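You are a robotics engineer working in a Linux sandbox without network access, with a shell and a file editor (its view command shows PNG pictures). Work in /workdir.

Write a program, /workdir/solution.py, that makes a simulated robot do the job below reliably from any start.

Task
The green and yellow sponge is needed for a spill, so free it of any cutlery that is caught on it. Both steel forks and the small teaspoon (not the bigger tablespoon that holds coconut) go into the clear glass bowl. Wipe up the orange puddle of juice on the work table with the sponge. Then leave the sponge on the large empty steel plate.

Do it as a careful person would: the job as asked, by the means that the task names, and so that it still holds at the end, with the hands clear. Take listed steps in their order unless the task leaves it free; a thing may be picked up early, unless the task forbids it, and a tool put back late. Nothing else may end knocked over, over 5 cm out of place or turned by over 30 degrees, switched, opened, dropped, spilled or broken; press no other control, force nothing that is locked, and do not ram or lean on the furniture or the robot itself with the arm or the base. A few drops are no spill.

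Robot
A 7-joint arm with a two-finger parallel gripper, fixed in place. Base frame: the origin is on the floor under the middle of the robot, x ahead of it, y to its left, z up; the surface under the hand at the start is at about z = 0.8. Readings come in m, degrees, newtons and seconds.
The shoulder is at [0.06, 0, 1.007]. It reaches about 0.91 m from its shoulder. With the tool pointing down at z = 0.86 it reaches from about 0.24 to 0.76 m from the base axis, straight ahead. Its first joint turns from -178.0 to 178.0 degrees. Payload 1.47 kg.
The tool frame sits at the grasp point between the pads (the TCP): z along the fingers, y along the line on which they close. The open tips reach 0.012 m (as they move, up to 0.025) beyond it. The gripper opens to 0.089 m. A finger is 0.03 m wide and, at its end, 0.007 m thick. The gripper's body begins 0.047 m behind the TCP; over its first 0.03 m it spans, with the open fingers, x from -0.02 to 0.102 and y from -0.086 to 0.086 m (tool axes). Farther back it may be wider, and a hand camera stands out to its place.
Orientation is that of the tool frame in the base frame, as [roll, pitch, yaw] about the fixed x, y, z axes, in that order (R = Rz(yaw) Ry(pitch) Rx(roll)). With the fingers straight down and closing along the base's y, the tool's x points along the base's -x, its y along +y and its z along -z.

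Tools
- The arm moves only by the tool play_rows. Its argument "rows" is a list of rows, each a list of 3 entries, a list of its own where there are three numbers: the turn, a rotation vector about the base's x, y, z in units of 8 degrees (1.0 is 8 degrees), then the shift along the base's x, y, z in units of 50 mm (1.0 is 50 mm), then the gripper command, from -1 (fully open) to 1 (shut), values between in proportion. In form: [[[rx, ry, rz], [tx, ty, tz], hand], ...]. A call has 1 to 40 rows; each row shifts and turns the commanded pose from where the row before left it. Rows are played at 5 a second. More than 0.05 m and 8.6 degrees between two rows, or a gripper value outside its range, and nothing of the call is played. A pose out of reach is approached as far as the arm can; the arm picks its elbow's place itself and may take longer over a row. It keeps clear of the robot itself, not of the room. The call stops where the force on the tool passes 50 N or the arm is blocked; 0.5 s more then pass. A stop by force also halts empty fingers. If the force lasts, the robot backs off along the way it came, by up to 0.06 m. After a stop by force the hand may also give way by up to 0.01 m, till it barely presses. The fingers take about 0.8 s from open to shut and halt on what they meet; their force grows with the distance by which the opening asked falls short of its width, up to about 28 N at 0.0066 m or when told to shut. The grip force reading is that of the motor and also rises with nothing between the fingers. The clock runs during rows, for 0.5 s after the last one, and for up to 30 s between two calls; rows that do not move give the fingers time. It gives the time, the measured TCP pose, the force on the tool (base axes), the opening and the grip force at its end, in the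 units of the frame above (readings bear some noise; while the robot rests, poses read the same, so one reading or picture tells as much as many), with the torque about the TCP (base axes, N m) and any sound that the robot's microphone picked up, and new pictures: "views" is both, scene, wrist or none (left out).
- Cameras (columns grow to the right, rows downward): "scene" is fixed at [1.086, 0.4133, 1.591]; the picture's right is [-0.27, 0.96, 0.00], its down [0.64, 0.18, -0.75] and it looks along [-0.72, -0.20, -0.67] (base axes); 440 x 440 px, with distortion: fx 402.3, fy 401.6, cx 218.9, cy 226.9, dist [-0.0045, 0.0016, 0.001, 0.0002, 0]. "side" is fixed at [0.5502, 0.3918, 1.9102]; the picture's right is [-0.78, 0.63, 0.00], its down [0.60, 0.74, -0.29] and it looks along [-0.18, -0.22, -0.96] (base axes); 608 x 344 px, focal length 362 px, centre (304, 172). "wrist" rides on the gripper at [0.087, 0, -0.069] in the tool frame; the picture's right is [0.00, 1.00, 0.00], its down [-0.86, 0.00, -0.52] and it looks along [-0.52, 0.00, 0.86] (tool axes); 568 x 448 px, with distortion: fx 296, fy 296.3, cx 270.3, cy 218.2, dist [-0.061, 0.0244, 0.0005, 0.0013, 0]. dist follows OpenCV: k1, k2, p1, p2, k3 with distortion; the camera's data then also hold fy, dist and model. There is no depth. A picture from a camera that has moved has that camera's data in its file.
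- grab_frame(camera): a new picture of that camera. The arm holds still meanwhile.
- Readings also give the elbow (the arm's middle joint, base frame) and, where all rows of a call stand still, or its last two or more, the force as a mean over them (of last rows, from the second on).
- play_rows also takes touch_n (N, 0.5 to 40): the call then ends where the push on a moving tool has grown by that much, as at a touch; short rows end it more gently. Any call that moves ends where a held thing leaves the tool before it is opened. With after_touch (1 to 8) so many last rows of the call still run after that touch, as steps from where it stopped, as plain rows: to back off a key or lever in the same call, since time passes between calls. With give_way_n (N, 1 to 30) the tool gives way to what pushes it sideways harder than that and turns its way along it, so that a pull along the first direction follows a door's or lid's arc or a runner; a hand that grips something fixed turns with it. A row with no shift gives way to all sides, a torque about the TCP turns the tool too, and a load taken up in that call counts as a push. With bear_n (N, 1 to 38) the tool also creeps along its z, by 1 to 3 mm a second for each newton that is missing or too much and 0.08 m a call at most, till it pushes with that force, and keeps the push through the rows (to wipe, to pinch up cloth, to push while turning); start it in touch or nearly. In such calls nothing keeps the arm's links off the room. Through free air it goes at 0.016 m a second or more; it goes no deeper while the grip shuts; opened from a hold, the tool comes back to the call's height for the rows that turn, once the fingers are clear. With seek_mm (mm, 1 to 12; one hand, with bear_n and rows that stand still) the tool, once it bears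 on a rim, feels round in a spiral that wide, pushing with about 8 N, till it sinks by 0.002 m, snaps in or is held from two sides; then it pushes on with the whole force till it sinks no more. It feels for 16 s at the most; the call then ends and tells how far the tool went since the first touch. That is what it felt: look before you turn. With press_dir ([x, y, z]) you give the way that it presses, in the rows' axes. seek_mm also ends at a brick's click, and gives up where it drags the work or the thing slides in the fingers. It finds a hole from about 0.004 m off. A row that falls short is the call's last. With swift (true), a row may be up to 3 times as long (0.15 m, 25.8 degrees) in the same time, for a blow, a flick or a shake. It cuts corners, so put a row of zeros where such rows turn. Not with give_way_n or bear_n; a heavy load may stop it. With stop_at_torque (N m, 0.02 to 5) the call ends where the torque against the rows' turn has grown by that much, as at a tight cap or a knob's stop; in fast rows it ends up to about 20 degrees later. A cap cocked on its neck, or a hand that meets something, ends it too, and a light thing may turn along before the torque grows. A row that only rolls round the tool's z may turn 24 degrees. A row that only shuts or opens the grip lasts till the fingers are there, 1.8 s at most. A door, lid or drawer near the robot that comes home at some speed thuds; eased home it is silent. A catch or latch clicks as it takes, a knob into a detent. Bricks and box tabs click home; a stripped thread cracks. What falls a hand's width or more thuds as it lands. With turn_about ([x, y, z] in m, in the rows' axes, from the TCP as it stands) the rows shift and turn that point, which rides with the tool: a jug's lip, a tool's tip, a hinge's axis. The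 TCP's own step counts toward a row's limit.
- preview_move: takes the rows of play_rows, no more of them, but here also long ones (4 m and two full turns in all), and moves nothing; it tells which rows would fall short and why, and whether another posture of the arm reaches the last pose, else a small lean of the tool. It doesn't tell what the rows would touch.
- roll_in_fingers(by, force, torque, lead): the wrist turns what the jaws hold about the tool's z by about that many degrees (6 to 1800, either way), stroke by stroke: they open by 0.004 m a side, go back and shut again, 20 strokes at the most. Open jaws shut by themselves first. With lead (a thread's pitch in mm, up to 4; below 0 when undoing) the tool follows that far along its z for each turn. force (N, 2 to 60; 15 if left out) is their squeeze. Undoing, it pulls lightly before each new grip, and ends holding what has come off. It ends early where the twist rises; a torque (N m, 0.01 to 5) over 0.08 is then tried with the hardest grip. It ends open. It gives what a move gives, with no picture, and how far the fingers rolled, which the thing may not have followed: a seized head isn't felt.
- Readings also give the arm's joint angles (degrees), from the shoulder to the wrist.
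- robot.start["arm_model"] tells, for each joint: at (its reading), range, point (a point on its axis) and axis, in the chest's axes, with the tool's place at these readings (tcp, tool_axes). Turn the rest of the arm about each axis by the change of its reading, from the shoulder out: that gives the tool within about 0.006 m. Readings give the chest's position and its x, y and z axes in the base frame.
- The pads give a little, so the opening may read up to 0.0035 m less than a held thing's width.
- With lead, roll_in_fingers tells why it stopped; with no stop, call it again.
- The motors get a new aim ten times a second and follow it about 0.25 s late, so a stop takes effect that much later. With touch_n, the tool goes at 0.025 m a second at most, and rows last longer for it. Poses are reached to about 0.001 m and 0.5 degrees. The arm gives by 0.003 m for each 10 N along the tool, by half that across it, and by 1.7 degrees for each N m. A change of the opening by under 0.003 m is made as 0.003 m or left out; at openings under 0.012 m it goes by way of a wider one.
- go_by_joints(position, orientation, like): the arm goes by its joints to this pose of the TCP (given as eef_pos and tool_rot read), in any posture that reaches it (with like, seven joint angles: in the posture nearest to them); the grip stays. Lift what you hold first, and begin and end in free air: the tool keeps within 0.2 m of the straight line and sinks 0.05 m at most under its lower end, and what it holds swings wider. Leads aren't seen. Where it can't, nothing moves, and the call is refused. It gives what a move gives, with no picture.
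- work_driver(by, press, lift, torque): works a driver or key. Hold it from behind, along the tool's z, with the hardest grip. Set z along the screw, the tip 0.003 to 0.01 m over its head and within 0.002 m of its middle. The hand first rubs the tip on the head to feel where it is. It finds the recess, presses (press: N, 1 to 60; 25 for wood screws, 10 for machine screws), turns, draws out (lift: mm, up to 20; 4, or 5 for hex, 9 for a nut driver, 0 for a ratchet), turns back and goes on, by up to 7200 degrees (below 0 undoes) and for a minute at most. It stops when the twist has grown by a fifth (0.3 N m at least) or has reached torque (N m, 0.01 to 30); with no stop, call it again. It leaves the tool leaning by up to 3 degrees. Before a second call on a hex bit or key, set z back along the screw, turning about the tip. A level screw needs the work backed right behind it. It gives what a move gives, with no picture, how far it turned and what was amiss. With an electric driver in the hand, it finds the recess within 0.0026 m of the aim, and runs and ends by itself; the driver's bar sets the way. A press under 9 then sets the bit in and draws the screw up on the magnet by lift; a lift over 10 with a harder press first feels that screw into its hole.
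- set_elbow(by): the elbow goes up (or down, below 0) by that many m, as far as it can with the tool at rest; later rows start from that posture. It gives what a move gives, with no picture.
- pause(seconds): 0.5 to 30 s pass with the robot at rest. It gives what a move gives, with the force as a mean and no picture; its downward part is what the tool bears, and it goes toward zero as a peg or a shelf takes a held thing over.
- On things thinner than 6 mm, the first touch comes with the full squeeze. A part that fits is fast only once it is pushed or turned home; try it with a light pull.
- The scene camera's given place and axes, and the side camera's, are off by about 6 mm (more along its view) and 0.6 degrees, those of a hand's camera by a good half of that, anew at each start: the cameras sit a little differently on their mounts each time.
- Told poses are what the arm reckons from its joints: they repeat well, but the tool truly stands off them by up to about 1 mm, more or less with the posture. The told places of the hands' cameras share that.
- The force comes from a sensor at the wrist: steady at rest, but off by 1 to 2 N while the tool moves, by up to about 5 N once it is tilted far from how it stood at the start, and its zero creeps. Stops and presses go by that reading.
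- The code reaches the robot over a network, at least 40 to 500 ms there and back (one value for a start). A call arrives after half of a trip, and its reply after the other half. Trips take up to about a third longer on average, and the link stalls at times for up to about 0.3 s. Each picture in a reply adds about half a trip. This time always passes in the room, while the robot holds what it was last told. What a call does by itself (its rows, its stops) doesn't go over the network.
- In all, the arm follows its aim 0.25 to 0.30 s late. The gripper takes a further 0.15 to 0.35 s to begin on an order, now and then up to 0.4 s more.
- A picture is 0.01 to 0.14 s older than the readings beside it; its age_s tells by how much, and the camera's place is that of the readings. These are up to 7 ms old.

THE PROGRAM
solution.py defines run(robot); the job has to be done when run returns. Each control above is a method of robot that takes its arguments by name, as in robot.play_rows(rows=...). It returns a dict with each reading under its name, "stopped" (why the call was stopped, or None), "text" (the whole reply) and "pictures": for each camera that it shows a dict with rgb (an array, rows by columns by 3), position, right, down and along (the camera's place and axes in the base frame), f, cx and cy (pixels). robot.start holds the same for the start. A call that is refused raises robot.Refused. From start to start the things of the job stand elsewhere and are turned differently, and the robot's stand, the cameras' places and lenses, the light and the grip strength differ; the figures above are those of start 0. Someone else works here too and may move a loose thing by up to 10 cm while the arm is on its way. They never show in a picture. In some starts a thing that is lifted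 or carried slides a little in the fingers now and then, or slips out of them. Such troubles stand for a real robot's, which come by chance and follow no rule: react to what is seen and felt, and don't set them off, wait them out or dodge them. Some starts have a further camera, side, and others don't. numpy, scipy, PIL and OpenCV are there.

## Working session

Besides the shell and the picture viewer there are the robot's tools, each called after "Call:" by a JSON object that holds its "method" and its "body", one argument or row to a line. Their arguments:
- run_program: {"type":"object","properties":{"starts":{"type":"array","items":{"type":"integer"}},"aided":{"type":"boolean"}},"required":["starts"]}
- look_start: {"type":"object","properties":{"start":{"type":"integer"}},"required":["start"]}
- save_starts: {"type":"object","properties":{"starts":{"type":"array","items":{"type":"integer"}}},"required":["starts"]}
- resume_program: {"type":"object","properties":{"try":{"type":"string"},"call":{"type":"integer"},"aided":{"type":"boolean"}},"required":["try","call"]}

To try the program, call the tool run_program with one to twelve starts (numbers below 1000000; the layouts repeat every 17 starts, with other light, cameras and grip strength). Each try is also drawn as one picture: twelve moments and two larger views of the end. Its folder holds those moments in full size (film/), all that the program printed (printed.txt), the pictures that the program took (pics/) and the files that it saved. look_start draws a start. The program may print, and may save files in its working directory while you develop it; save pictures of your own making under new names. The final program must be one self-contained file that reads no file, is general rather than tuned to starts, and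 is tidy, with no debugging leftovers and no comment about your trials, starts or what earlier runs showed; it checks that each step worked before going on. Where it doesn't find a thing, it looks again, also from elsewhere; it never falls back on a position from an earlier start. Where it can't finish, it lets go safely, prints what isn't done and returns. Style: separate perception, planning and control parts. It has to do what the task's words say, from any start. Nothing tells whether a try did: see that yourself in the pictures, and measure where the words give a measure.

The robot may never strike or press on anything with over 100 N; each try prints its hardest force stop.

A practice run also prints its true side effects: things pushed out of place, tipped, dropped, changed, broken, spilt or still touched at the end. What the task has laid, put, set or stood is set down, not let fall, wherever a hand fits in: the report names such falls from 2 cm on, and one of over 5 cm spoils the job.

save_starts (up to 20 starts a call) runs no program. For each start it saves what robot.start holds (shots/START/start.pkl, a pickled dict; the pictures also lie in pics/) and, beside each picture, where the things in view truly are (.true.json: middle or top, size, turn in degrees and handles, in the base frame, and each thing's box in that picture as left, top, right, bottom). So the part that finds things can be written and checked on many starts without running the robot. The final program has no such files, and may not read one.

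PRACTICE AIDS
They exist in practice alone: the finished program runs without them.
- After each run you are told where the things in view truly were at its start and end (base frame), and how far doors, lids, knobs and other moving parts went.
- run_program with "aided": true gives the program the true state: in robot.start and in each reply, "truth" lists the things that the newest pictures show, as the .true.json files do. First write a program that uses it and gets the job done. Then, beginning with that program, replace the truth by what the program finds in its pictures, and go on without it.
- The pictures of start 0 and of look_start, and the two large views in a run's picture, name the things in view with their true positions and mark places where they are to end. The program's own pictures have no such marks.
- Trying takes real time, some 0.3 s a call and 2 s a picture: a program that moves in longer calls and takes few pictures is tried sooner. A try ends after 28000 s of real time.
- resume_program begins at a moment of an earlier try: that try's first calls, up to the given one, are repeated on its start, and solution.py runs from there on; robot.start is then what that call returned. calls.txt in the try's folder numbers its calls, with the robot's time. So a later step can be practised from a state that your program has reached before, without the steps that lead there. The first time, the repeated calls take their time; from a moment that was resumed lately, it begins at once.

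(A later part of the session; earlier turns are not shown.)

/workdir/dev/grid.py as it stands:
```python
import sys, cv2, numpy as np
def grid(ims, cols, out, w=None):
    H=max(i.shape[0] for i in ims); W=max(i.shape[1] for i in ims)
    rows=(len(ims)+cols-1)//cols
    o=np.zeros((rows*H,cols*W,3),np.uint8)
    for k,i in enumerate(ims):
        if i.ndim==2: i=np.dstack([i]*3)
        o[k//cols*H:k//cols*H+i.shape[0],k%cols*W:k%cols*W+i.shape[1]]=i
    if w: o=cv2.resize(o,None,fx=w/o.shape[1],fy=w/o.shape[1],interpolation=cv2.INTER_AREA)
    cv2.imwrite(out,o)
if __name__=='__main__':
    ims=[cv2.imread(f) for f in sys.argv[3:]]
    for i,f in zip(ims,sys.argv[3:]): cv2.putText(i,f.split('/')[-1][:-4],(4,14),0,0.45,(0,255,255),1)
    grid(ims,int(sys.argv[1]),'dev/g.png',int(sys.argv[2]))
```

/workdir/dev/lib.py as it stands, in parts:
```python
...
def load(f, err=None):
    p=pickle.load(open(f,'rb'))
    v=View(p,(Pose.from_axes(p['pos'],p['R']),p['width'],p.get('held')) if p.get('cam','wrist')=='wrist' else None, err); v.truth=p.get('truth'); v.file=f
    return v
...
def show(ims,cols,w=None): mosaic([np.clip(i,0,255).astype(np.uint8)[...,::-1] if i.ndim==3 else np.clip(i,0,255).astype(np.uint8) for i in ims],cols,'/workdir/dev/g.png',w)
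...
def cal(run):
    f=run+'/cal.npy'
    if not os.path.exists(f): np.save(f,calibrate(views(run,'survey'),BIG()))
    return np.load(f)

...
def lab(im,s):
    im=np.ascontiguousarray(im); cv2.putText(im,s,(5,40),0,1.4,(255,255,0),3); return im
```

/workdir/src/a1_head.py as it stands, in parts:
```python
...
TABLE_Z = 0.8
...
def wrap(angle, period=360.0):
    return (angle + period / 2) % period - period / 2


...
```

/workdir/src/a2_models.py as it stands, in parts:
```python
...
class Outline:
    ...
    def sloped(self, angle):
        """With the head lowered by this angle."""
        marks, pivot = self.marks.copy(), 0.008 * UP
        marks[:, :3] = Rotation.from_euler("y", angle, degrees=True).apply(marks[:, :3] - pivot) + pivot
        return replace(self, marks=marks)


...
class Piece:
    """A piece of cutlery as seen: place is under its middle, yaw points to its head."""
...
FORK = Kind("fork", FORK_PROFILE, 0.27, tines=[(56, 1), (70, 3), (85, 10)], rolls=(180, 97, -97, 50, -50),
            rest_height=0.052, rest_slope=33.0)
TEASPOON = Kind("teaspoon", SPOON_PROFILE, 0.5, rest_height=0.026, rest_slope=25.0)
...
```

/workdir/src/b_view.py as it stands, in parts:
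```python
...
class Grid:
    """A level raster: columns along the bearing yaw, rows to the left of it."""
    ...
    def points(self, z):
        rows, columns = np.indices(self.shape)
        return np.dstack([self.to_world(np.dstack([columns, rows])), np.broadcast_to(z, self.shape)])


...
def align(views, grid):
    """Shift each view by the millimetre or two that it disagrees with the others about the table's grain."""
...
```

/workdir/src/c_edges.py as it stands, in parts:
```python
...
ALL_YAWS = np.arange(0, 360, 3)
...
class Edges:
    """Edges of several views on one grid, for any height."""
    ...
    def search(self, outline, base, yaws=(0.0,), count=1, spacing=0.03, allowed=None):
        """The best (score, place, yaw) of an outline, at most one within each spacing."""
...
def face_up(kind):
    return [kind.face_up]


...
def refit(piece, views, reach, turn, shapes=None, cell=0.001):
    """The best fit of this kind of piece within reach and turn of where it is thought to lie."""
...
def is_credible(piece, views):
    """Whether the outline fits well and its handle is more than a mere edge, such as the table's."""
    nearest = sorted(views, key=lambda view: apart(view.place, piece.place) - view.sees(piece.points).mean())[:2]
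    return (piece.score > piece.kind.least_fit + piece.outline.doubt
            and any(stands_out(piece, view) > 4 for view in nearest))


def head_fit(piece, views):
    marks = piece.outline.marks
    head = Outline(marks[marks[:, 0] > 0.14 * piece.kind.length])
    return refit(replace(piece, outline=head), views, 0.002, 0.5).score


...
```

```bash
cd /workdir; head -150 runs/031_start40009/log.txt | cut -c1-260
```

```text
   0.0 find_sponge Sponge([0.367, 0.0, 0.832] 90 0.76) 
   0.0 grip  Pose([0.342, -0.131, 1.165] h-180 p0 r-0) F[0.0, 0.0, 0.0] w0.0122 g0.1
  19.2    GLIDE FAILED Pose([0.586, 0.192, 1.17] h20 p31 r0) -> Pose([0.586, 0.192, 1.17] h20 p31 r0) [-13.4, -7.8, 30.8, 103.2, 6.4, 52.5, -4.2]
  21.2 take_posture True [41.1, -7.1, -19.7, 103.2, -3.4, 52.3, 2.3]
  25.3 find_sponge Sponge([0.37, -0.016, 0.832] 88 0.71) 
  25.3 find_puddle arr(996) 
  25.3 note  [[0.322, -0.308, 0.8] [0.542, 0.274, 0.8]] [fork(0.61 [0.695, -0.027, 0.8] 160 o0) fork(0.56 [0.394, -0.024, 0.828] -90 o0) teaspoon(0.63 [0.357, -0.028, 0.828] -88 o0)] [tablespoon(0.43 [0.623, -0.397, 0.8] 78 o0)] [0.353, 0.151, 0.8]
  60.0    GLIDE FAILED Pose([0.338, -0.106, 1.037] h56 p31 r-0) -> Pose([0.339, -0.106, 1.036] h56 p31 r0) [30.9, -69.6, -49.9, 142.5, -21.2, 76.4, -54.7]
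  62.0 take_posture True [-18.8, -38.9, -19.6, 142.5, 19.6, 75.7, -95.2]
  62.0    pic 9 pickup 
  62.0 first_in_reach Pinch(along=-0.003, turn=180, pitch=0, roll=0) 
  65.8 grip  Pose([0.339, -0.106, 1.036] h56 p31 r0) F[-0.2, -0.8, 0.7] w0.0258 g0.1
  69.0    pic 10 follow 
  69.0 follow fork(0.68 [0.391, -0.023, 0.828] -90 o0) 
  74.3 feel_down False Pose([0.392, -0.019, 0.871] h91 p-0 r-0) F[0.5, -0.1, 0.0] w0.0258 g0.1 goal z 0.871
  74.3    pic 11 follow 
  74.3 follow fork(0.50 [0.391, -0.02, 0.828] -89 o0) 
  76.8 grip  Pose([0.392, -0.017, 0.868] h91 p-0 r-0) F[0.3, 0.0, 0.1] w0.0171 g0.1
  80.4 feel_down True Pose([0.392, -0.017, 0.856] h91 p-0 r-0) F[-0.1, 0.1, 1.4] w0.0171 g0.2 goal z 0.820
  82.8 grip  Pose([0.391, -0.017, 0.857] h91 p-0 r-0) F[0.2, 0.2, 0.3] w0.0084 g27.7
  84.1 SETBACK what the hand held has slipped out Pose([0.391, -0.017, 0.898] h91 p-0 r-0) F[0.1, 0.2, 0.0] w0.0000 g21.5
  84.1    held w 0.0084->0.0000 g21.5 Pose([0.391, -0.017, 0.857] h91 p-0 r-0) -> Pose([0.391, -0.017, 0.898] h91 p-0 r-0) stopped in row 4: the held thing left the tool; the commanded pose is now the measured one []
  93.6    GLIDE FAILED Pose([0.346, 0.071, 1.036] h-63 p31 r0) -> Pose([0.346, 0.071, 1.036] h-63 p31 r0) [-9.2, -47.8, 34.8, 143.9, -5.8, 72.4, 81.7]
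  94.9 take_posture True [15.1, -39.2, 17.2, 142.9, -20.9, 76.5, 96.7]
  94.9    pic 12 lookaround 
 100.1    GLIDE FAILED Pose([0.337, -0.1, 1.036] h57 p31 r-1) -> Pose([0.337, -0.1, 1.036] h57 p31 r0) [35.8, -75.3, -50.4, 142.8, -26.1, 79.0, -49.6]
 102.1 take_posture True [-18.5, -39.5, -19.1, 142.8, 19.4, 76.1, -95.5]
 102.1    pic 13 lookaround 
 102.1 find_sponge Sponge([0.373, -0.02, 0.832] 86 0.62) 
 102.1 note  [[0.322, -0.308, 0.8] [0.542, 0.274, 0.8]] [fork(0.61 [0.695, -0.027, 0.8] 160 o0) teaspoon(0.67 [0.361, -0.027, 0.828] -96 o0)] [tablespoon(inf [0.623, -0.397, 0.8] 78 o0)] [0.353, 0.151, 0.8]
 116.5    pic 14 pickup 
 116.5 first_in_reach Pinch(along=-0.003, turn=180, pitch=0, roll=0) 
 119.9 grip  Pose([0.303, -0.108, 1.036] h55 p31 r0) F[0.2, -0.4, 0.7] w0.0258 g0.0
 123.1    pic 15 follow 
 123.1 follow teaspoon(0.69 [0.361, -0.027, 0.828] -96 o0) 
 128.1 feel_down False Pose([0.361, -0.024, 0.871] h84 p-0 r0) F[0.3, -0.1, 0.1] w0.0258 g0.1 goal z 0.871
 128.1    pic 16 follow 
 128.1 follow teaspoon(0.60 [0.36, -0.029, 0.828] -94 o0) 
 130.8 grip  Pose([0.36, -0.026, 0.869] h86 p0 r-0) F[0.1, 0.0, 0.1] w0.0167 g0.1
 132.8 feel_down True Pose([0.361, -0.026, 0.864] h86 p0 r-0) F[0.2, 0.2, 1.3] w0.0167 g0.0 goal z 0.820
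 135.7 grip  Pose([0.36, -0.025, 0.865] h86 p0 r-0) F[0.5, -0.4, 1.0] w0.0000 g22.1
 135.7 SETBACK the fingers missed the teaspoon Pose([0.36, -0.025, 0.865] h86 p0 r-0) F[0.5, -0.4, 1.0] w0.0000 g22.1
 136.6 SETBACK the arm was stopped: stopped in row 3: the held thing left the tool; the commanded pose is now the measured one Pose([0.36, -0.026, 0.886] h86 p0 r-0) F[0.0, 0.1, -0.1] w0.0000 g22.7
 146.4    GLIDE FAILED Pose([0.32, 0.064, 1.036] h-65 p31 r0) -> Pose([0.319, 0.063, 1.036] h-65 p31 r0) [-4.8, -51.5, 32.1, 146.0, -6.3, 76.5, 83.8]
 147.8 take_posture True [25.4, -42.5, 11.0, 145.0, -23.5, 82.5, 102.5]
 147.8    pic 17 lookaround 
 153.3    GLIDE FAILED Pose([0.304, -0.109, 1.036] h55 p31 r-0) -> Pose([0.304, -0.108, 1.036] h55 p31 r0) [33.7, -84.5, -48.7, 144.5, -29.2, 86.0, -45.4]
 155.5 take_posture True [-35.8, -42.5, -10.8, 145.0, 23.5, 82.5, -102.6]
 155.5    pic 18 lookaround 
 155.5 find_sponge Sponge([0.372, -0.02, 0.832] 86 0.63) 
 155.5 note  [[0.322, -0.308, 0.8] [0.542, 0.274, 0.8]] [fork(0.61 [0.695, -0.027, 0.8] 160 o0) teaspoon(0.56 [0.366, -0.029, 0.828] -88 o0)] [tablespoon(inf [0.623, -0.397, 0.8] 78 o0)] [0.353, 0.151, 0.8]
 172.6    pic 19 pickup 
 172.6 first_in_reach Pinch(along=-0.016, turn=180, pitch=0, roll=0) 
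 176.0 grip  Pose([0.309, -0.109, 1.036] h55 p31 r-0) F[0.3, -0.2, 0.5] w0.0258 g0.0
 179.2    pic 20 follow 
 179.2 follow teaspoon(0.55 [0.365, -0.032, 0.828] -90 o0) 
 184.3 feel_down False Pose([0.365, -0.015, 0.87] h90 p-0 r0) F[0.5, 0.4, 0.0] w0.0258 g0.0 goal z 0.871
 184.3    pic 21 follow 
 184.3 follow teaspoon(0.25 [0.372, -0.028, 0.828] -90 o0) 
 187.2 grip  Pose([0.373, -0.012, 0.868] h90 p-0 r-0) F[0.5, -0.1, 0.4] w0.0167 g0.2
 189.5 feel_down True Pose([0.373, -0.012, 0.863] h90 p-0 r-0) F[1.2, 0.1, 1.5] w0.0171 g0.1 goal z 0.820
 191.7 grip  Pose([0.373, -0.012, 0.864] h90 p-0 r-0) F[0.6, 0.1, 1.3] w0.0000 g22.0
 191.7 SETBACK the fingers missed the teaspoon Pose([0.373, -0.012, 0.864] h90 p-0 r-0) F[0.6, 0.1, 1.3] w0.0000 g22.0
 192.7 SETBACK the arm was stopped: stopped in row 3: the held thing left the tool; the commanded pose is now the measured one Pose([0.372, -0.011, 0.889] h90 p-0 r-0) F[0.5, 0.5, 0.1] w0.0000 g22.6
 202.6    GLIDE FAILED Pose([0.325, 0.061, 1.036] h-65 p31 r0) -> Pose([0.325, 0.061, 1.036] h-65 p31 r0) [-6.0, -50.8, 32.3, 145.7, -6.3, 75.8, 83.4]
 204.2 take_posture True [24.8, -41.7, 10.6, 144.6, -23.8, 81.7, 102.2]
 204.2    pic 22 lookaround 
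 209.7    GLIDE FAILED Pose([0.308, -0.11, 1.036] h54 p31 r-0) -> Pose([0.309, -0.109, 1.036] h55 p31 r0) [34.8, -85.0, -49.2, 144.3, -30.2, 85.6, -44.6]
 211.9 take_posture True [-36.5, -41.3, -10.0, 144.5, 24.3, 82.0, -103.0]
 211.9    pic 23 lookaround 
 211.9 find_sponge Sponge([0.37, -0.021, 0.832] 92 0.64) 
 211.9 note  [[0.322, -0.308, 0.8] [0.542, 0.274, 0.8]] [fork(0.61 [0.695, -0.027, 0.8] 160 o0)] [tablespoon(inf [0.623, -0.397, 0.8] 78 o0)] [0.353, 0.151, 0.8]
 228.8    GLIDE FAILED Pose([0.596, -0.022, 1.037] h-2 p31 r0) -> Pose([0.596, -0.023, 1.036] h-2 p31 r0) [-61.0, -15.9, 55.7, 126.3, 24.6, 33.6, -17.4]
 231.3 take_posture True [25.8, -10.0, -27.4, 127.6, -8.8, 30.3, 6.1]
 231.3    pic 24 pickup 
 231.3 first_in_reach Pinch(along=-0.003, turn=180, pitch=12, roll=0) 
 235.2 grip  Pose([0.596, -0.023, 1.036] h-2 p31 r0) F[1.2, 0.4, -0.1] w0.0258 g0.1
 238.0    pic 25 follow 
 238.0 follow fork(0.94 [0.696, -0.028, 0.8] 160 o0) 
 243.2 feel_down False Pose([0.692, -0.027, 0.845] h-21 p12 r0) F[1.0, 0.3, -0.2] w0.0258 g0.0 goal z 0.845
 243.2    pic 26 follow 
 243.2 follow fork(0.77 [0.696, -0.028, 0.8] 160 o0) 
 245.8 grip  Pose([0.693, -0.027, 0.843] h-21 p12 r-0) F[1.0, 0.4, 0.0] w0.0167 g0.1
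 250.1 feel_down True Pose([0.696, -0.028, 0.828] h-21 p12 r-0) F[0.8, 0.3, 0.4] w0.0167 g0.0 goal z 0.823
 252.8 grip  Pose([0.696, -0.029, 0.829] h-21 p12 r0) F[1.2, 0.3, -0.1] w0.0080 g28.2
 254.2 first_in_reach Pose([0.322, -0.324, 0.873] h-90 p37 r0) 
 254.2 carry 37 [20, 26, 28, 21, 15, 19, 15, 18, 19, 17] Pose([0.322, -0.324, 0.967] h-90 p37 r0)
 267.1    pic 27 dishshift 
 267.1 dish_shift [0.0, -0.002, 0.0] 
 267.1 go_over Pose([0.322, -0.326, 0.873] h-90 p37 r0) 
 272.0 feel_down False Pose([0.322, -0.326, 0.892] h-89 p37 r0) F[2.0, 0.9, -1.0] w0.0080 g28.0 goal z 0.893
 274.1 feel_down True Pose([0.322, -0.326, 0.882] h-89 p37 r-0) F[1.7, 0.6, -0.2] w0.0080 g27.8 goal z 0.858
 274.1    pic 28 dishshift 
 274.1 dish_shift [-0.002, 0.0, 0.0] 
 275.8 grip  Pose([0.322, -0.326, 0.882] h-89 p37 r-0) F[2.0, 0.8, -1.1] w0.0217 g0.1
 280.7    pic 29 checkbowl 
 280.7 find_in_bowl fork(0.46 [0.325, -0.348, 0.852] 92 o-1) 
 297.6    pic 30 lookaround 
 303.9    GLIDE FAILED Pose([0.315, -0.103, 1.037] h56 p31 r0) -> Pose([0.315, -0.103, 1.036] h56 p31 r0) [33.4, -79.1, -49.1, 143.8, -26.2, 82.8, -48.6]
 306.8 take_posture True [-32.7, -41.1, -11.0, 144.2, 23.6, 81.3, -101.8]
 306.8    pic 31 lookaround 
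 306.8 find_sponge Sponge([0.371, -0.02, 0.832] 92 0.64) 
 306.8 note  [[0.32, -0.31, 0.8] [0.542, 0.274, 0.8]] [] [tablespoon(inf [0.623, -0.397, 0.8] 78 o0)] [0.353, 0.151, 0.8]
 323.3 grip  Pose([0.315, -0.103, 1.036] h56 p31 r0) F[0.7, 0.0, 0.6] w0.0118 g0.1
 341.9    GLIDE FAILED Pose([0.673, 0.09, 1.171] h9 p31 r-0) -> Pose([0.674, 0.089, 1.17] h8 p31 r0) [-22.5, 6.5, 33.1, 89.0, -4.8, 54.6, 2.6]
 343.4 take_posture True [5.8, 5.5, 2.6, 89.1, -0.4, 54.4, 0.0]
 352.7 find_sponge Sponge([0.37, -0.019, 0.832] 92 0.67) 
 352.7 note  [[0.323, -0.308, 0.8] [0.541, 0.273, 0.8]] [] [] [0.353, 0.151, 0.8]
 387.8    GLIDE FAILED Pose([0.224, -0.325, 1.116] h11 p31 r0) -> Pose([0.225, -0.326, 1.116] h10 p31 r0) [-2.8, -53.4, -50.5, 122.7, -13.2, 78.2, -55.4]
 389.6 take_posture True [-55.0, -26.9, -21.0, 122.1, 21.6, 81.0, -87.6]
 389.6    pic 40 countbowl 
 389.6 find_in_bowl None 
 389.6 find_in_bowl None 
 417.9    GLIDE FAILED Pose([0.326, 0.07, 1.036] h-64 p31 r-0) -> Pose([0.326, 0.07, 1.036] h-63 p31 r0) [-5.2, -50.3, 33.2, 145.5, -6.3, 75.2, 83.4]
 419.4 take_posture True [25.9, -40.7, 10.7, 144.0, -23.8, 81.3, 101.8]
 419.4    pic 41 lookaround 
 424.9    GLIDE FAILED Pose([0.316, -0.101, 1.036] h57 p31 r0) -> Pose([0.316, -0.101, 1.036] h57 p31 r0) [37.3, -83.7, -49.6, 143.6, -29.7, 85.1, -44.9]
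 427.3 take_posture True [-32.9, -40.8, -10.6, 144.1, 24.1, 81.3, -102.0]
 427.3    pic 42 lookaround 
 427.3 find_sponge Sponge([0.369, -0.019, 0.832] 88 0.65) 
 427.3 note  [[0.323, -0.308, 0.8] [0.541, 0.273, 0.8]] [] [] [0.353, 0.151, 0.8]
 440.4 grip  Pose([0.316, -0.101, 1.036] h56 p31 r0) F[0.6, 0.2, 0.8] w0.0118 g0.1
 466.0    GLIDE FAILED Pose([0.569, 0.404, 1.171] h39 p31 r-0) -> Pose([0.569, 0.404, 1.17] h38 p31 r0) [12.1, 14.0, 31.6, 80.0, -10.3, 57.4, 5.2]
 468.2 take_posture True [37.1, 11.8, 1.5, 81.1, -0.3, 56.1, -0.1]
 468.2 find_sponge Sponge([0.378, -0.022, 0.832] 88 0.49) 
 468.2 note  [[0.322, -0.307, 0.8] [0.542, 0.275, 0.8]] [] [tablespoon(0.42 [0.622, -0.397, 0.8] 78 o0)] [0.353, 0.151, 0.8]
 505.2    pic 51 countbowl 
 505.2 find_in_bowl None 
 505.2 find_in_bowl None 
 527.5    pic 52 lookaround 
 532.6    GLIDE FAILED Pose([0.322, -0.104, 1.037] h56 p31 r-0) -> Pose([0.322, -0.104, 1.036] h56 p31 r0) [26.3, -69.8, -47.7, 144.3, -18.7, 77.4, -56.9]
 534.5 take_posture True [-27.8, -40.3, -14.1, 143.7, 22.3, 79.4, -99.4]
 534.5    pic 53 lookaround 
 534.5 find_sponge Sponge([0.37, -0.02, 0.832] 92 0.65) 
 534.5 note  [[0.322, -0.307, 0.8] [0.542, 0.275, 0.8]] [] [tablespoon(inf [0.622, -0.397, 0.8] 78 o0)] [0.353, 0.151, 0.8]
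 548.9 grip  Pose([0.322, -0.104, 1.036] h56 p31 r0) F[0.6, 0.4, 1.0] w0.0118 g0.1
 570.2    GLIDE FAILED Pose([0.448, 0.405, 1.171] h46 p31 r-0) -> Pose([0.447, 0.404, 1.17] h46 p31 r0) [-2.0, -9.2, 44.1, 102.6, 9.7, 53.1, -6.6]
 572.4 take_posture True [24.8, -7.2, 19.8, 103.2, 3.8, 52.6, -2.7]
 572.4 find_sponge Sponge([0.37, -0.017, 0.832] 88 0.68) 
 572.4 note  [[0.322, -0.308, 0.8] [0.543, 0.275, 0.8]] [] [tablespoon(0.40 [0.622, -0.399, 0.8] 78 o0)] [0.353, 0.151, 0.8]
 607.7    pic 62 countbowl 
 607.7 find_in_bowl None 
 607.7 find_in_bowl None 
 631.3    GLIDE FAILED Pose([0.326, 0.072, 1.036] h-63 p31 r0) -> Pose([0.326, 0.071, 1.036] h-63 p31 r0) [-5.1, -50.8, 32.9, 145.6, -5.6, 75.1, 82.8]
 632.7 take_posture True [26.0, -41.1, 11.0, 144.2, -23.7, 81.4, 101.9]
 632.7    pic 63 lookaround 
 638.2    GLIDE FAILED Pose([0.317, -0.099, 1.036] h57 p31 r0) -> Pose([0.316, -0.1, 1.036] h57 p31 r0) [37.6, -83.3, -49.5, 143.7, -29.6, 84.9, -45.0]
 640.4 take_posture True [-33.1, -41.0, -10.5, 144.4, 24.3, 81.4, -102.3]
 640.4    pic 64 lookaround 
 640.4 find_sponge Sponge([0.37, -0.02, 0.832] 92 0.65) 
```

View /workdir/runs/031_start40009/film.png

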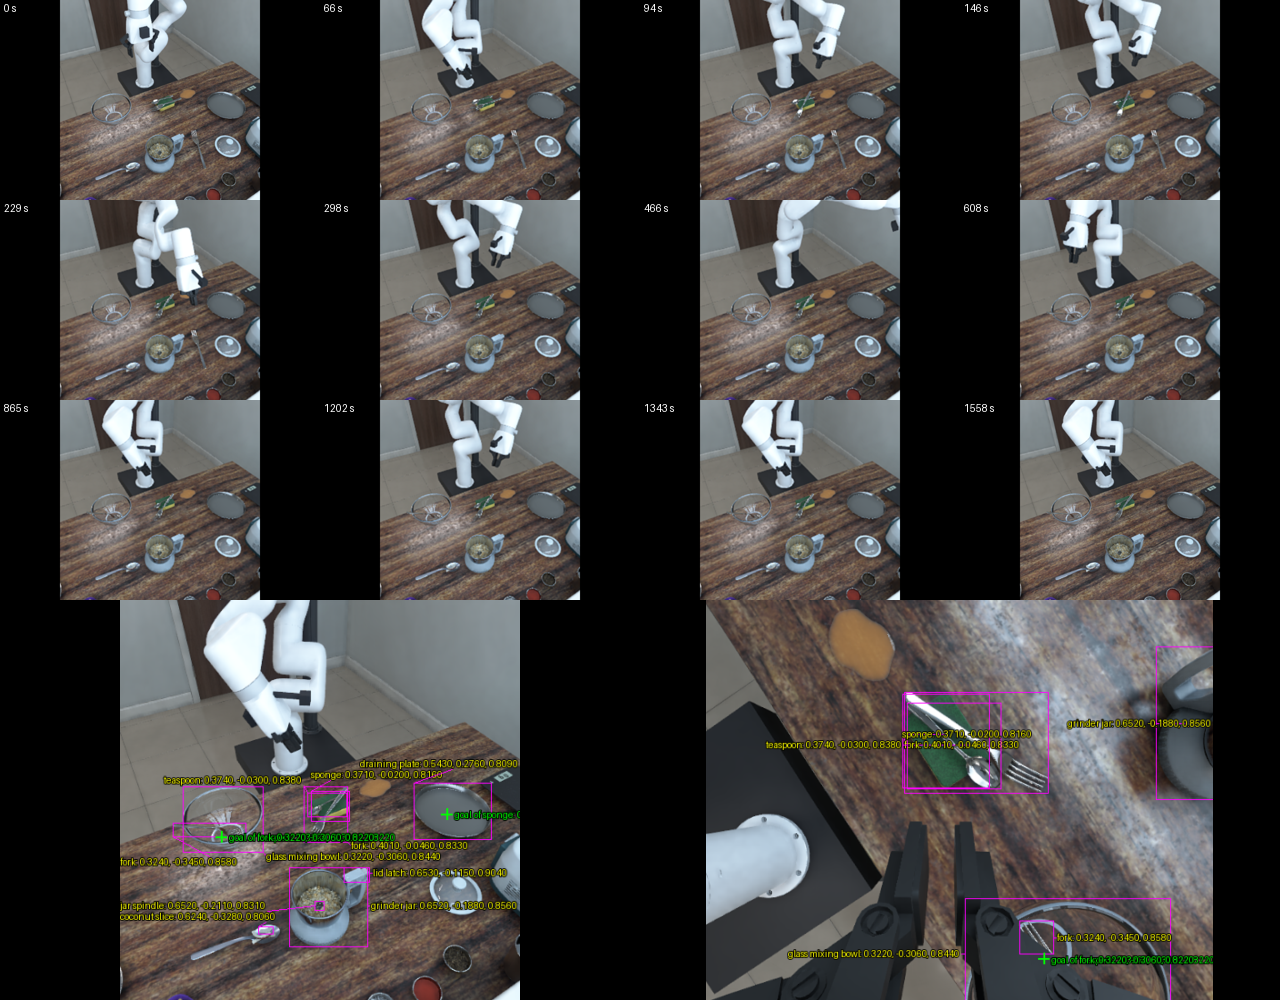

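```bash
cd /workdir; cat > dev/t64.py <<'E'
exec(open('/workdir/dev/lib.py').read())
run='runs/031_start40009'
fs=sorted(glob.glob(run+'/p*_*.pkl'))
ims=[]
for n in (11,12,13,14,15,16,21,22,23):
    v=load([f for f in fs if '/p%03d_'%n in f][0],cal(run)); ims.append(lab(v.rgb*1.3,str(n)))
show(ims,3,1600)
E
python3 dev/t64.py
```

```text
(no output)
```

View /workdir/dev/g.png

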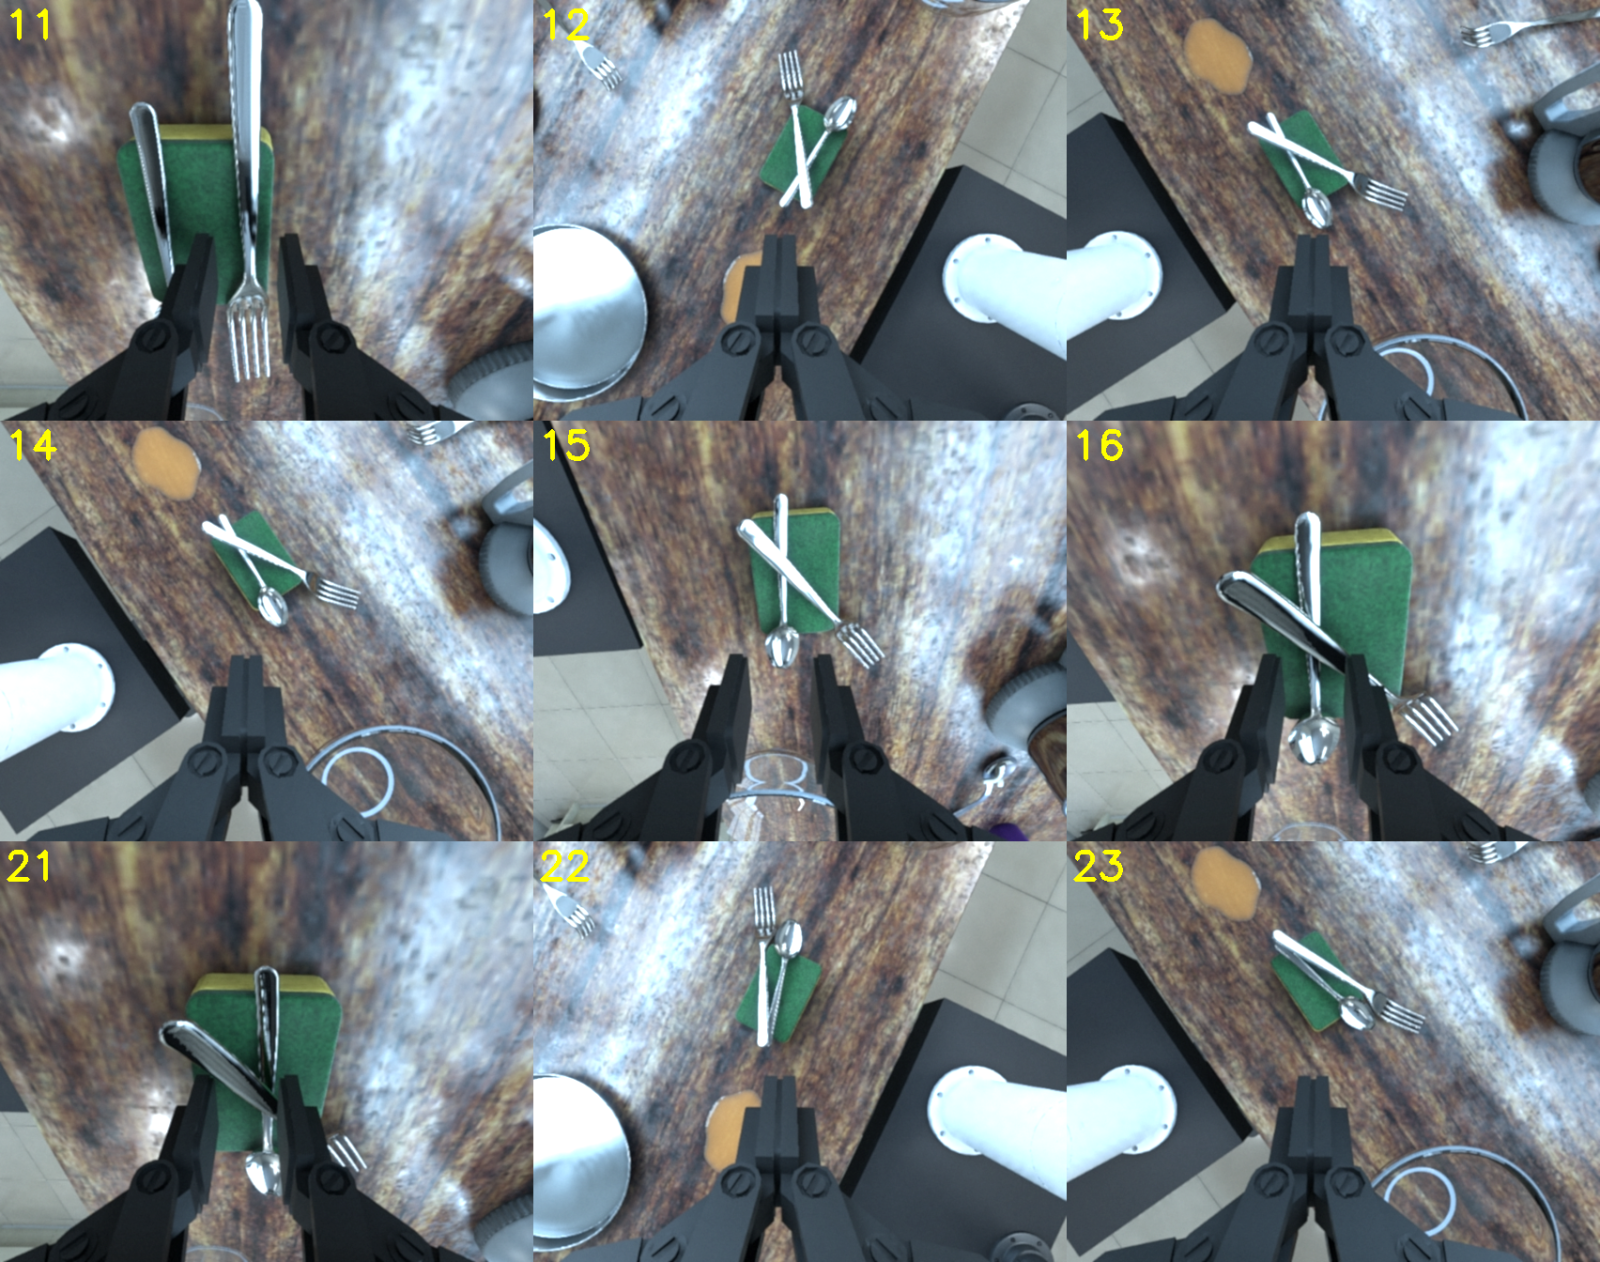

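```bash
cd /workdir; cat dev/slip2.py; cat dev/one.py; grep -n "is_on_sponge\|any_way_up\|\.sloped\|taken_at" src/*.py; cp -r src dev/src_v3
```

```text
import os as _os, random as _rnd
_rnd.seed(_os.urandom(8))
_S2 = dict(next=False, done=set())
_pc2 = plan_carry
def plan_carry(start, goal, body, terrain, dish, place):
    p = _pc2(start, goal, body, terrain, dish, place)
    key = len(_JOB[0].scene.stowed)
    if p and key not in _S2['done'] and dish is BOWL:
        _S2['done'].add(key); d = _rnd.uniform(0.06, 0.2)
        _S2['next'] = next((i for i, q in enumerate(p) if apart(q.place, place) < d), len(p) - 1) + 1
    elif p and dish is PLATE and 'p' not in _S2['done'] and _rnd.random() < 0.6:
        _S2['done'].add('p'); _S2['next'] = _rnd.randint(len(p) // 2, len(p))
    return p
_JOB = [None]; _ji = Job.__init__
def _ji2(self, robot): _ji(self, robot); _JOB[0] = self
Job.__init__ = _ji2
_gl2 = Arm.glide
def _g2(self, stops):
    cut, _S2['next'] = _S2['next'], False
    if not cut: return _gl2(self, stops)
    _gl2(self, stops[:cut])
    w = 1 - 2 * min(self.reading['width'] + 0.02, FULLY_OPEN) / FULLY_OPEN
    self.robot.play_rows(rows=[[[0, 0, 0], [0, 0, 0], w]] * 5)
    self.reading = self.robot.play_rows(rows=[[[0, 0, 0], [0, 0, 0], self.finger_command]] * 5)
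    _log('DEV SLIP', _fmt(self.pose), 'from bowl %.3f' % apart(self.pose.place, _JOB[0].scene.dishes[BOWL]))
    return _gl2(self, [self.pose])
Arm.glide = _g2

Job.ATTEMPTS = 7
_pib = Job.put_in_bowl
def _pib2(self, *a):
    _pib(self, *a); raise KeyboardInterrupt
_run1 = run
def run(robot):
    job = Job(robot); Job.put_in_bowl = _pib2
    try: print(job.attempt(job.stow_cutlery))
    except KeyboardInterrupt: print('one done')
src/a2_models.py:75:    def is_on_sponge(self):
src/c_edges.py:87:def any_way_up(kind):
src/c_edges.py:94:    return ([kind.face_up.sloped(slope) for slope in (kind.rest_slope - 3, kind.rest_slope - 12, -kind.rest_slope)]
src/c_edges.py:95:            + [outline.sloped(kind.rest_slope - 7) for outline in kind.tumbled])
src/c_edges.py:154:    piece = refit(piece, [view], 0.012, 9, any_way_up, 0.0015)
src/e_terrain.py:112:            return piece.is_on_sponge, moved, piece.kind.length, piece.score
src/e_terrain.py:162:        shapes = any_way_up if self.survey_views else face_up
src/f_plan.py:180:    if sponge is None or piece.is_on_sponge or not sponge.covers(fingers, 0.002).any():
src/f_plan.py:207:def plan_into_bowl(kind, held, taken_at, bowl, terrain, shunned):
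src/f_plan.py:212:        pose = Pose(bowl, heading, taken_at.pitch + kind.rest_slope - less).bringing(middle, bowl)
src/f_plan.py:219:            twist = abs(turn) / 30000 + max(abs(heading - taken_at.heading) - 200, 0) / 5000
src/f_plan.py:227:    laid = replace(piece, outline=piece.outline.sloped(slope), yaw=pose.heading - pinch.turn)
src/h_job.py:20:        self.taken_at = None        # the pose at which the held thing was taken
src/h_job.py:144:        self.taken_at, self.focus, arm.held = arm.pose, None, arm.pose.to_tool(piece.points)
src/h_job.py:151:        if stroke is None and len(self.failed_pinches) > 1 and not piece.is_on_sponge and is_hemmed_in(piece, terrain):
src/h_job.py:190:            return plan_into_bowl(piece.kind, arm.held, self.taken_at, bowl, terrain, shunned)
src/h_job.py:264:        self.taken_at, self.focus, arm.held = arm.pose, None, arm.pose.to_tool(sponge.points)
src/h_job.py:340:            self.focus = self.taken_at.place
src/h_job.py:341:            arm.travel(self.taken_at)
src/h_job.py:342:            arm.move(self.taken_at.backed(0.05))
src/h_job.py:343:            arm.feel_down(self.taken_at.at_height(TABLE_Z + 0.02), 0.002, 3.0)
```

```bash
cd /workdir; cat > dev/t65.py <<'E'
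exec(open('/workdir/dev/lib.py').read())
run='runs/031_start40009'
fs=sorted(glob.glob(run+'/p*_*.pkl'))
L=lambda n: load([f for f in fs if '/p%03d_'%n in f][0],cal(run))
for pair in ((12,13),(17,18),(22,23),(30,31)):
    vs=[L(n) for n in pair]; g=Grid((0.38,-0.02,0.8),(0.33,0.33),0.0015); align(vs,Grid((0.38,-0.02,0.8),(0.58,0.58),0.0015)); E=Edges(vs,g)
    print(pair)
    for kind in (FORK,TEASPOON):
        for s in (-14,0,8,14,20,26,32):
            o=kind.face_up.sloped(s); base=TABLE_Z+0.0015-o.points[:,2].min() if s else 0.828
            t=time.process_time(); sc,p,y=E.search(o,base,ALL_YAWS)[0]; t=time.process_time()-t
            q=refit(Piece(kind,o,p,y,sc),vs,0.006,3,cell=0.0015)
            print('  ',kind.name,s,'base %.3f'%base,'%.2f'%sc,'%.2f'%q.score,q.place.round(3),round(wrap(q.yaw)),'head %.2f'%head_fit(q,vs),'cred',is_credible(q,vs),'t %.2f'%t)
E
python3 dev/t65.py
```

```text
(12, 13)
   fork -14 base 0.823 0.23 0.34 [ 0.392 -0.044  0.823] -55 head -0.06 cred True t 2.80
   fork 0 base 0.828 0.30 0.35 [ 0.39  -0.041  0.828] -58 head 0.03 cred True t 0.13
   fork 8 base 0.808 0.35 0.38 [ 0.393 -0.048  0.808] -56 head 0.42 cred True t 0.13
   fork 14 base 0.815 0.47 0.56 [ 0.394 -0.047  0.815] -58 head 0.35 cred True t 0.16
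   fork 20 base 0.822 0.65 0.68 [ 0.394 -0.048  0.822] -58 head 0.36 cred True t 0.27
   fork 26 base 0.828 0.62 0.65 [ 0.393 -0.047  0.828] -57 head 0.27 cred True t 0.76
   fork 32 base 0.836 0.40 0.44 [ 0.394 -0.049  0.836] -57 head 0.25 cred True t 0.95
   teaspoon -14 base 0.815 0.58 0.51 [ 0.361 -0.024  0.815] -95 head 0.53 cred True t 0.12
   teaspoon 0 base 0.828 0.61 0.66 [ 0.36  -0.029  0.828] -96 head 0.62 cred True t 0.10
   teaspoon 8 base 0.809 0.50 0.52 [ 0.362 -0.027  0.809] -94 head 0.10 cred True t 0.10
   teaspoon 14 base 0.815 0.52 0.54 [ 0.362 -0.029  0.815] -93 head 0.12 cred True t 0.11
   teaspoon 20 base 0.822 0.46 0.50 [ 0.362 -0.03   0.822] -92 head 0.12 cred False t 0.13
   teaspoon 26 base 0.828 0.50 0.57 [ 0.396 -0.051  0.828] -60 head -0.09 cred True t 0.12
   teaspoon 32 base 0.833 0.47 0.51 [ 0.394 -0.046  0.833] -56 head -0.08 cred True t 0.14
(17, 18)
   fork -14 base 0.823 0.24 0.27 [ 0.393 -0.047  0.823] -53 head -0.18 cred False t 2.67
   fork 0 base 0.828 0.25 0.27 [ 0.39  -0.043  0.828] -55 head -0.04 cred False t 0.17
   fork 8 base 0.808 0.27 0.30 [ 0.394 -0.051  0.808] -54 head 0.29 cred True t 0.15
   fork 14 base 0.815 0.40 0.47 [ 0.396 -0.05   0.815] -54 head 0.34 cred True t 0.15
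   fork 20 base 0.822 0.71 0.77 [ 0.394 -0.05   0.822] -54 head 0.36 cred True t 0.34
   fork 26 base 0.828 0.59 0.75 [ 0.393 -0.049  0.828] -52 head 0.29 cred True t 0.74
   fork 32 base 0.836 0.31 0.39 [ 0.392 -0.049  0.836] -53 head 0.27 cred True t 0.92
   teaspoon -14 base 0.815 0.37 0.40 [ 0.37  -0.03   0.815] -92 head 0.54 cred False t 0.11
   teaspoon 0 base 0.828 0.48 0.58 [ 0.366 -0.029  0.828] -88 head 0.53 cred True t 0.10
   teaspoon 8 base 0.809 0.38 0.37 [ 0.37  -0.032  0.809] -88 head 0.29 cred False t 0.10
   teaspoon 14 base 0.815 0.41 0.42 [ 0.368 -0.032  0.815] -87 head 0.32 cred False t 0.10
   teaspoon 20 base 0.822 0.41 0.50 [ 0.403 -0.062  0.822] -56 head -0.02 cred False t 0.11
   teaspoon 26 base 0.828 0.45 0.51 [ 0.398 -0.054  0.828] -54 head -0.02 cred True t 0.12
   teaspoon 32 base 0.833 0.42 0.52 [ 0.375 -0.023  0.833] -52 head -0.42 cred True t 0.13
(22, 23)
   fork -14 base 0.823 0.21 0.25 [ 0.402 -0.045  0.823] 121 head 0.03 cred False t 2.47
   fork 0 base 0.828 0.34 0.43 [ 0.399 -0.044  0.828] -68 head -0.03 cred True t 0.15
   fork 8 base 0.808 0.35 0.40 [ 0.404 -0.045  0.808] -66 head 0.27 cred True t 0.14
   fork 14 base 0.815 0.52 0.56 [ 0.403 -0.047  0.815] -66 head 0.21 cred True t 0.14
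   fork 20 base 0.822 0.58 0.66 [ 0.402 -0.048  0.822] -64 head 0.27 cred True t 0.25
   fork 26 base 0.828 0.59 0.61 [ 0.401 -0.047  0.828] -63 head 0.29 cred True t 0.68
   fork 32 base 0.836 0.30 0.33 [ 0.401 -0.05   0.836] -62 head 0.25 cred True t 0.94
   teaspoon -14 base 0.815 0.31 0.30 [ 0.335 -0.034  0.815] -92 head 0.07 cred False t 0.10
   teaspoon 0 base 0.828 0.40 0.43 [ 0.374 -0.03   0.828] -76 head 0.46 cred False t 0.09
   teaspoon 8 base 0.809 0.32 0.32 [ 0.335 -0.044  0.809] -94 head 0.02 cred False t 0.10
   teaspoon 14 base 0.815 0.41 0.06 [ 0.221 -0.05   0.815] 94 head -0.53 cred False t 0.11
   teaspoon 20 base 0.822 0.35 0.36 [ 0.385 -0.002  0.822] 109 head -0.20 cred False t 0.12
   teaspoon 26 base 0.828 0.44 0.51 [ 0.391 -0.022  0.828] -62 head -0.48 cred True t 0.17
   teaspoon 32 base 0.833 0.39 0.43 [ 0.389 -0.019  0.833] -62 head -0.71 cred False t 0.11
(30, 31)
   fork -14 base 0.823 0.19 0.22 [ 0.402 -0.046  0.823] -69 head -0.13 cred False t 2.55
   fork 0 base 0.828 0.36 0.44 [ 0.401 -0.047  0.828] -66 head -0.02 cred True t 0.15
   fork 8 base 0.808 0.38 0.43 [ 0.405 -0.047  0.808] -66 head 0.34 cred True t 0.14
   fork 14 base 0.815 0.53 0.57 [ 0.404 -0.046  0.815] -64 head 0.24 cred True t 0.18
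   fork 20 base 0.822 0.55 0.69 [ 0.402 -0.048  0.822] -64 head 0.25 cred True t 0.28
   fork 26 base 0.828 0.52 0.57 [ 0.4   -0.046  0.828] -63 head 0.21 cred True t 0.67
   fork 32 base 0.836 0.30 0.34 [ 0.401 -0.048  0.836] -62 head 0.23 cred True t 0.87
   teaspoon -14 base 0.815 0.31 0.31 [ 0.335 -0.036  0.815] -92 head 0.05 cred False t 0.12
   teaspoon 0 base 0.828 0.44 0.45 [ 0.385 -0.005  0.828] 113 head -0.32 cred False t 0.09
   teaspoon 8 base 0.809 0.39 0.38 [ 0.388 -0.003  0.809] 112 head -0.15 cred False t 0.11
   teaspoon 14 base 0.815 0.43 0.44 [0.383 0.    0.815] 112 head -0.08 cred False t 0.10
   teaspoon 20 base 0.822 0.37 0.43 [ 0.4   -0.042  0.822] -66 head -0.06 cred False t 0.10
   teaspoon 26 base 0.828 0.47 0.48 [ 0.39  -0.021  0.828] -62 head -0.47 cred False t 0.11
   teaspoon 32 base 0.833 0.40 0.42 [ 0.4   -0.044  0.833] -62 head -0.28 cred False t 0.11
```

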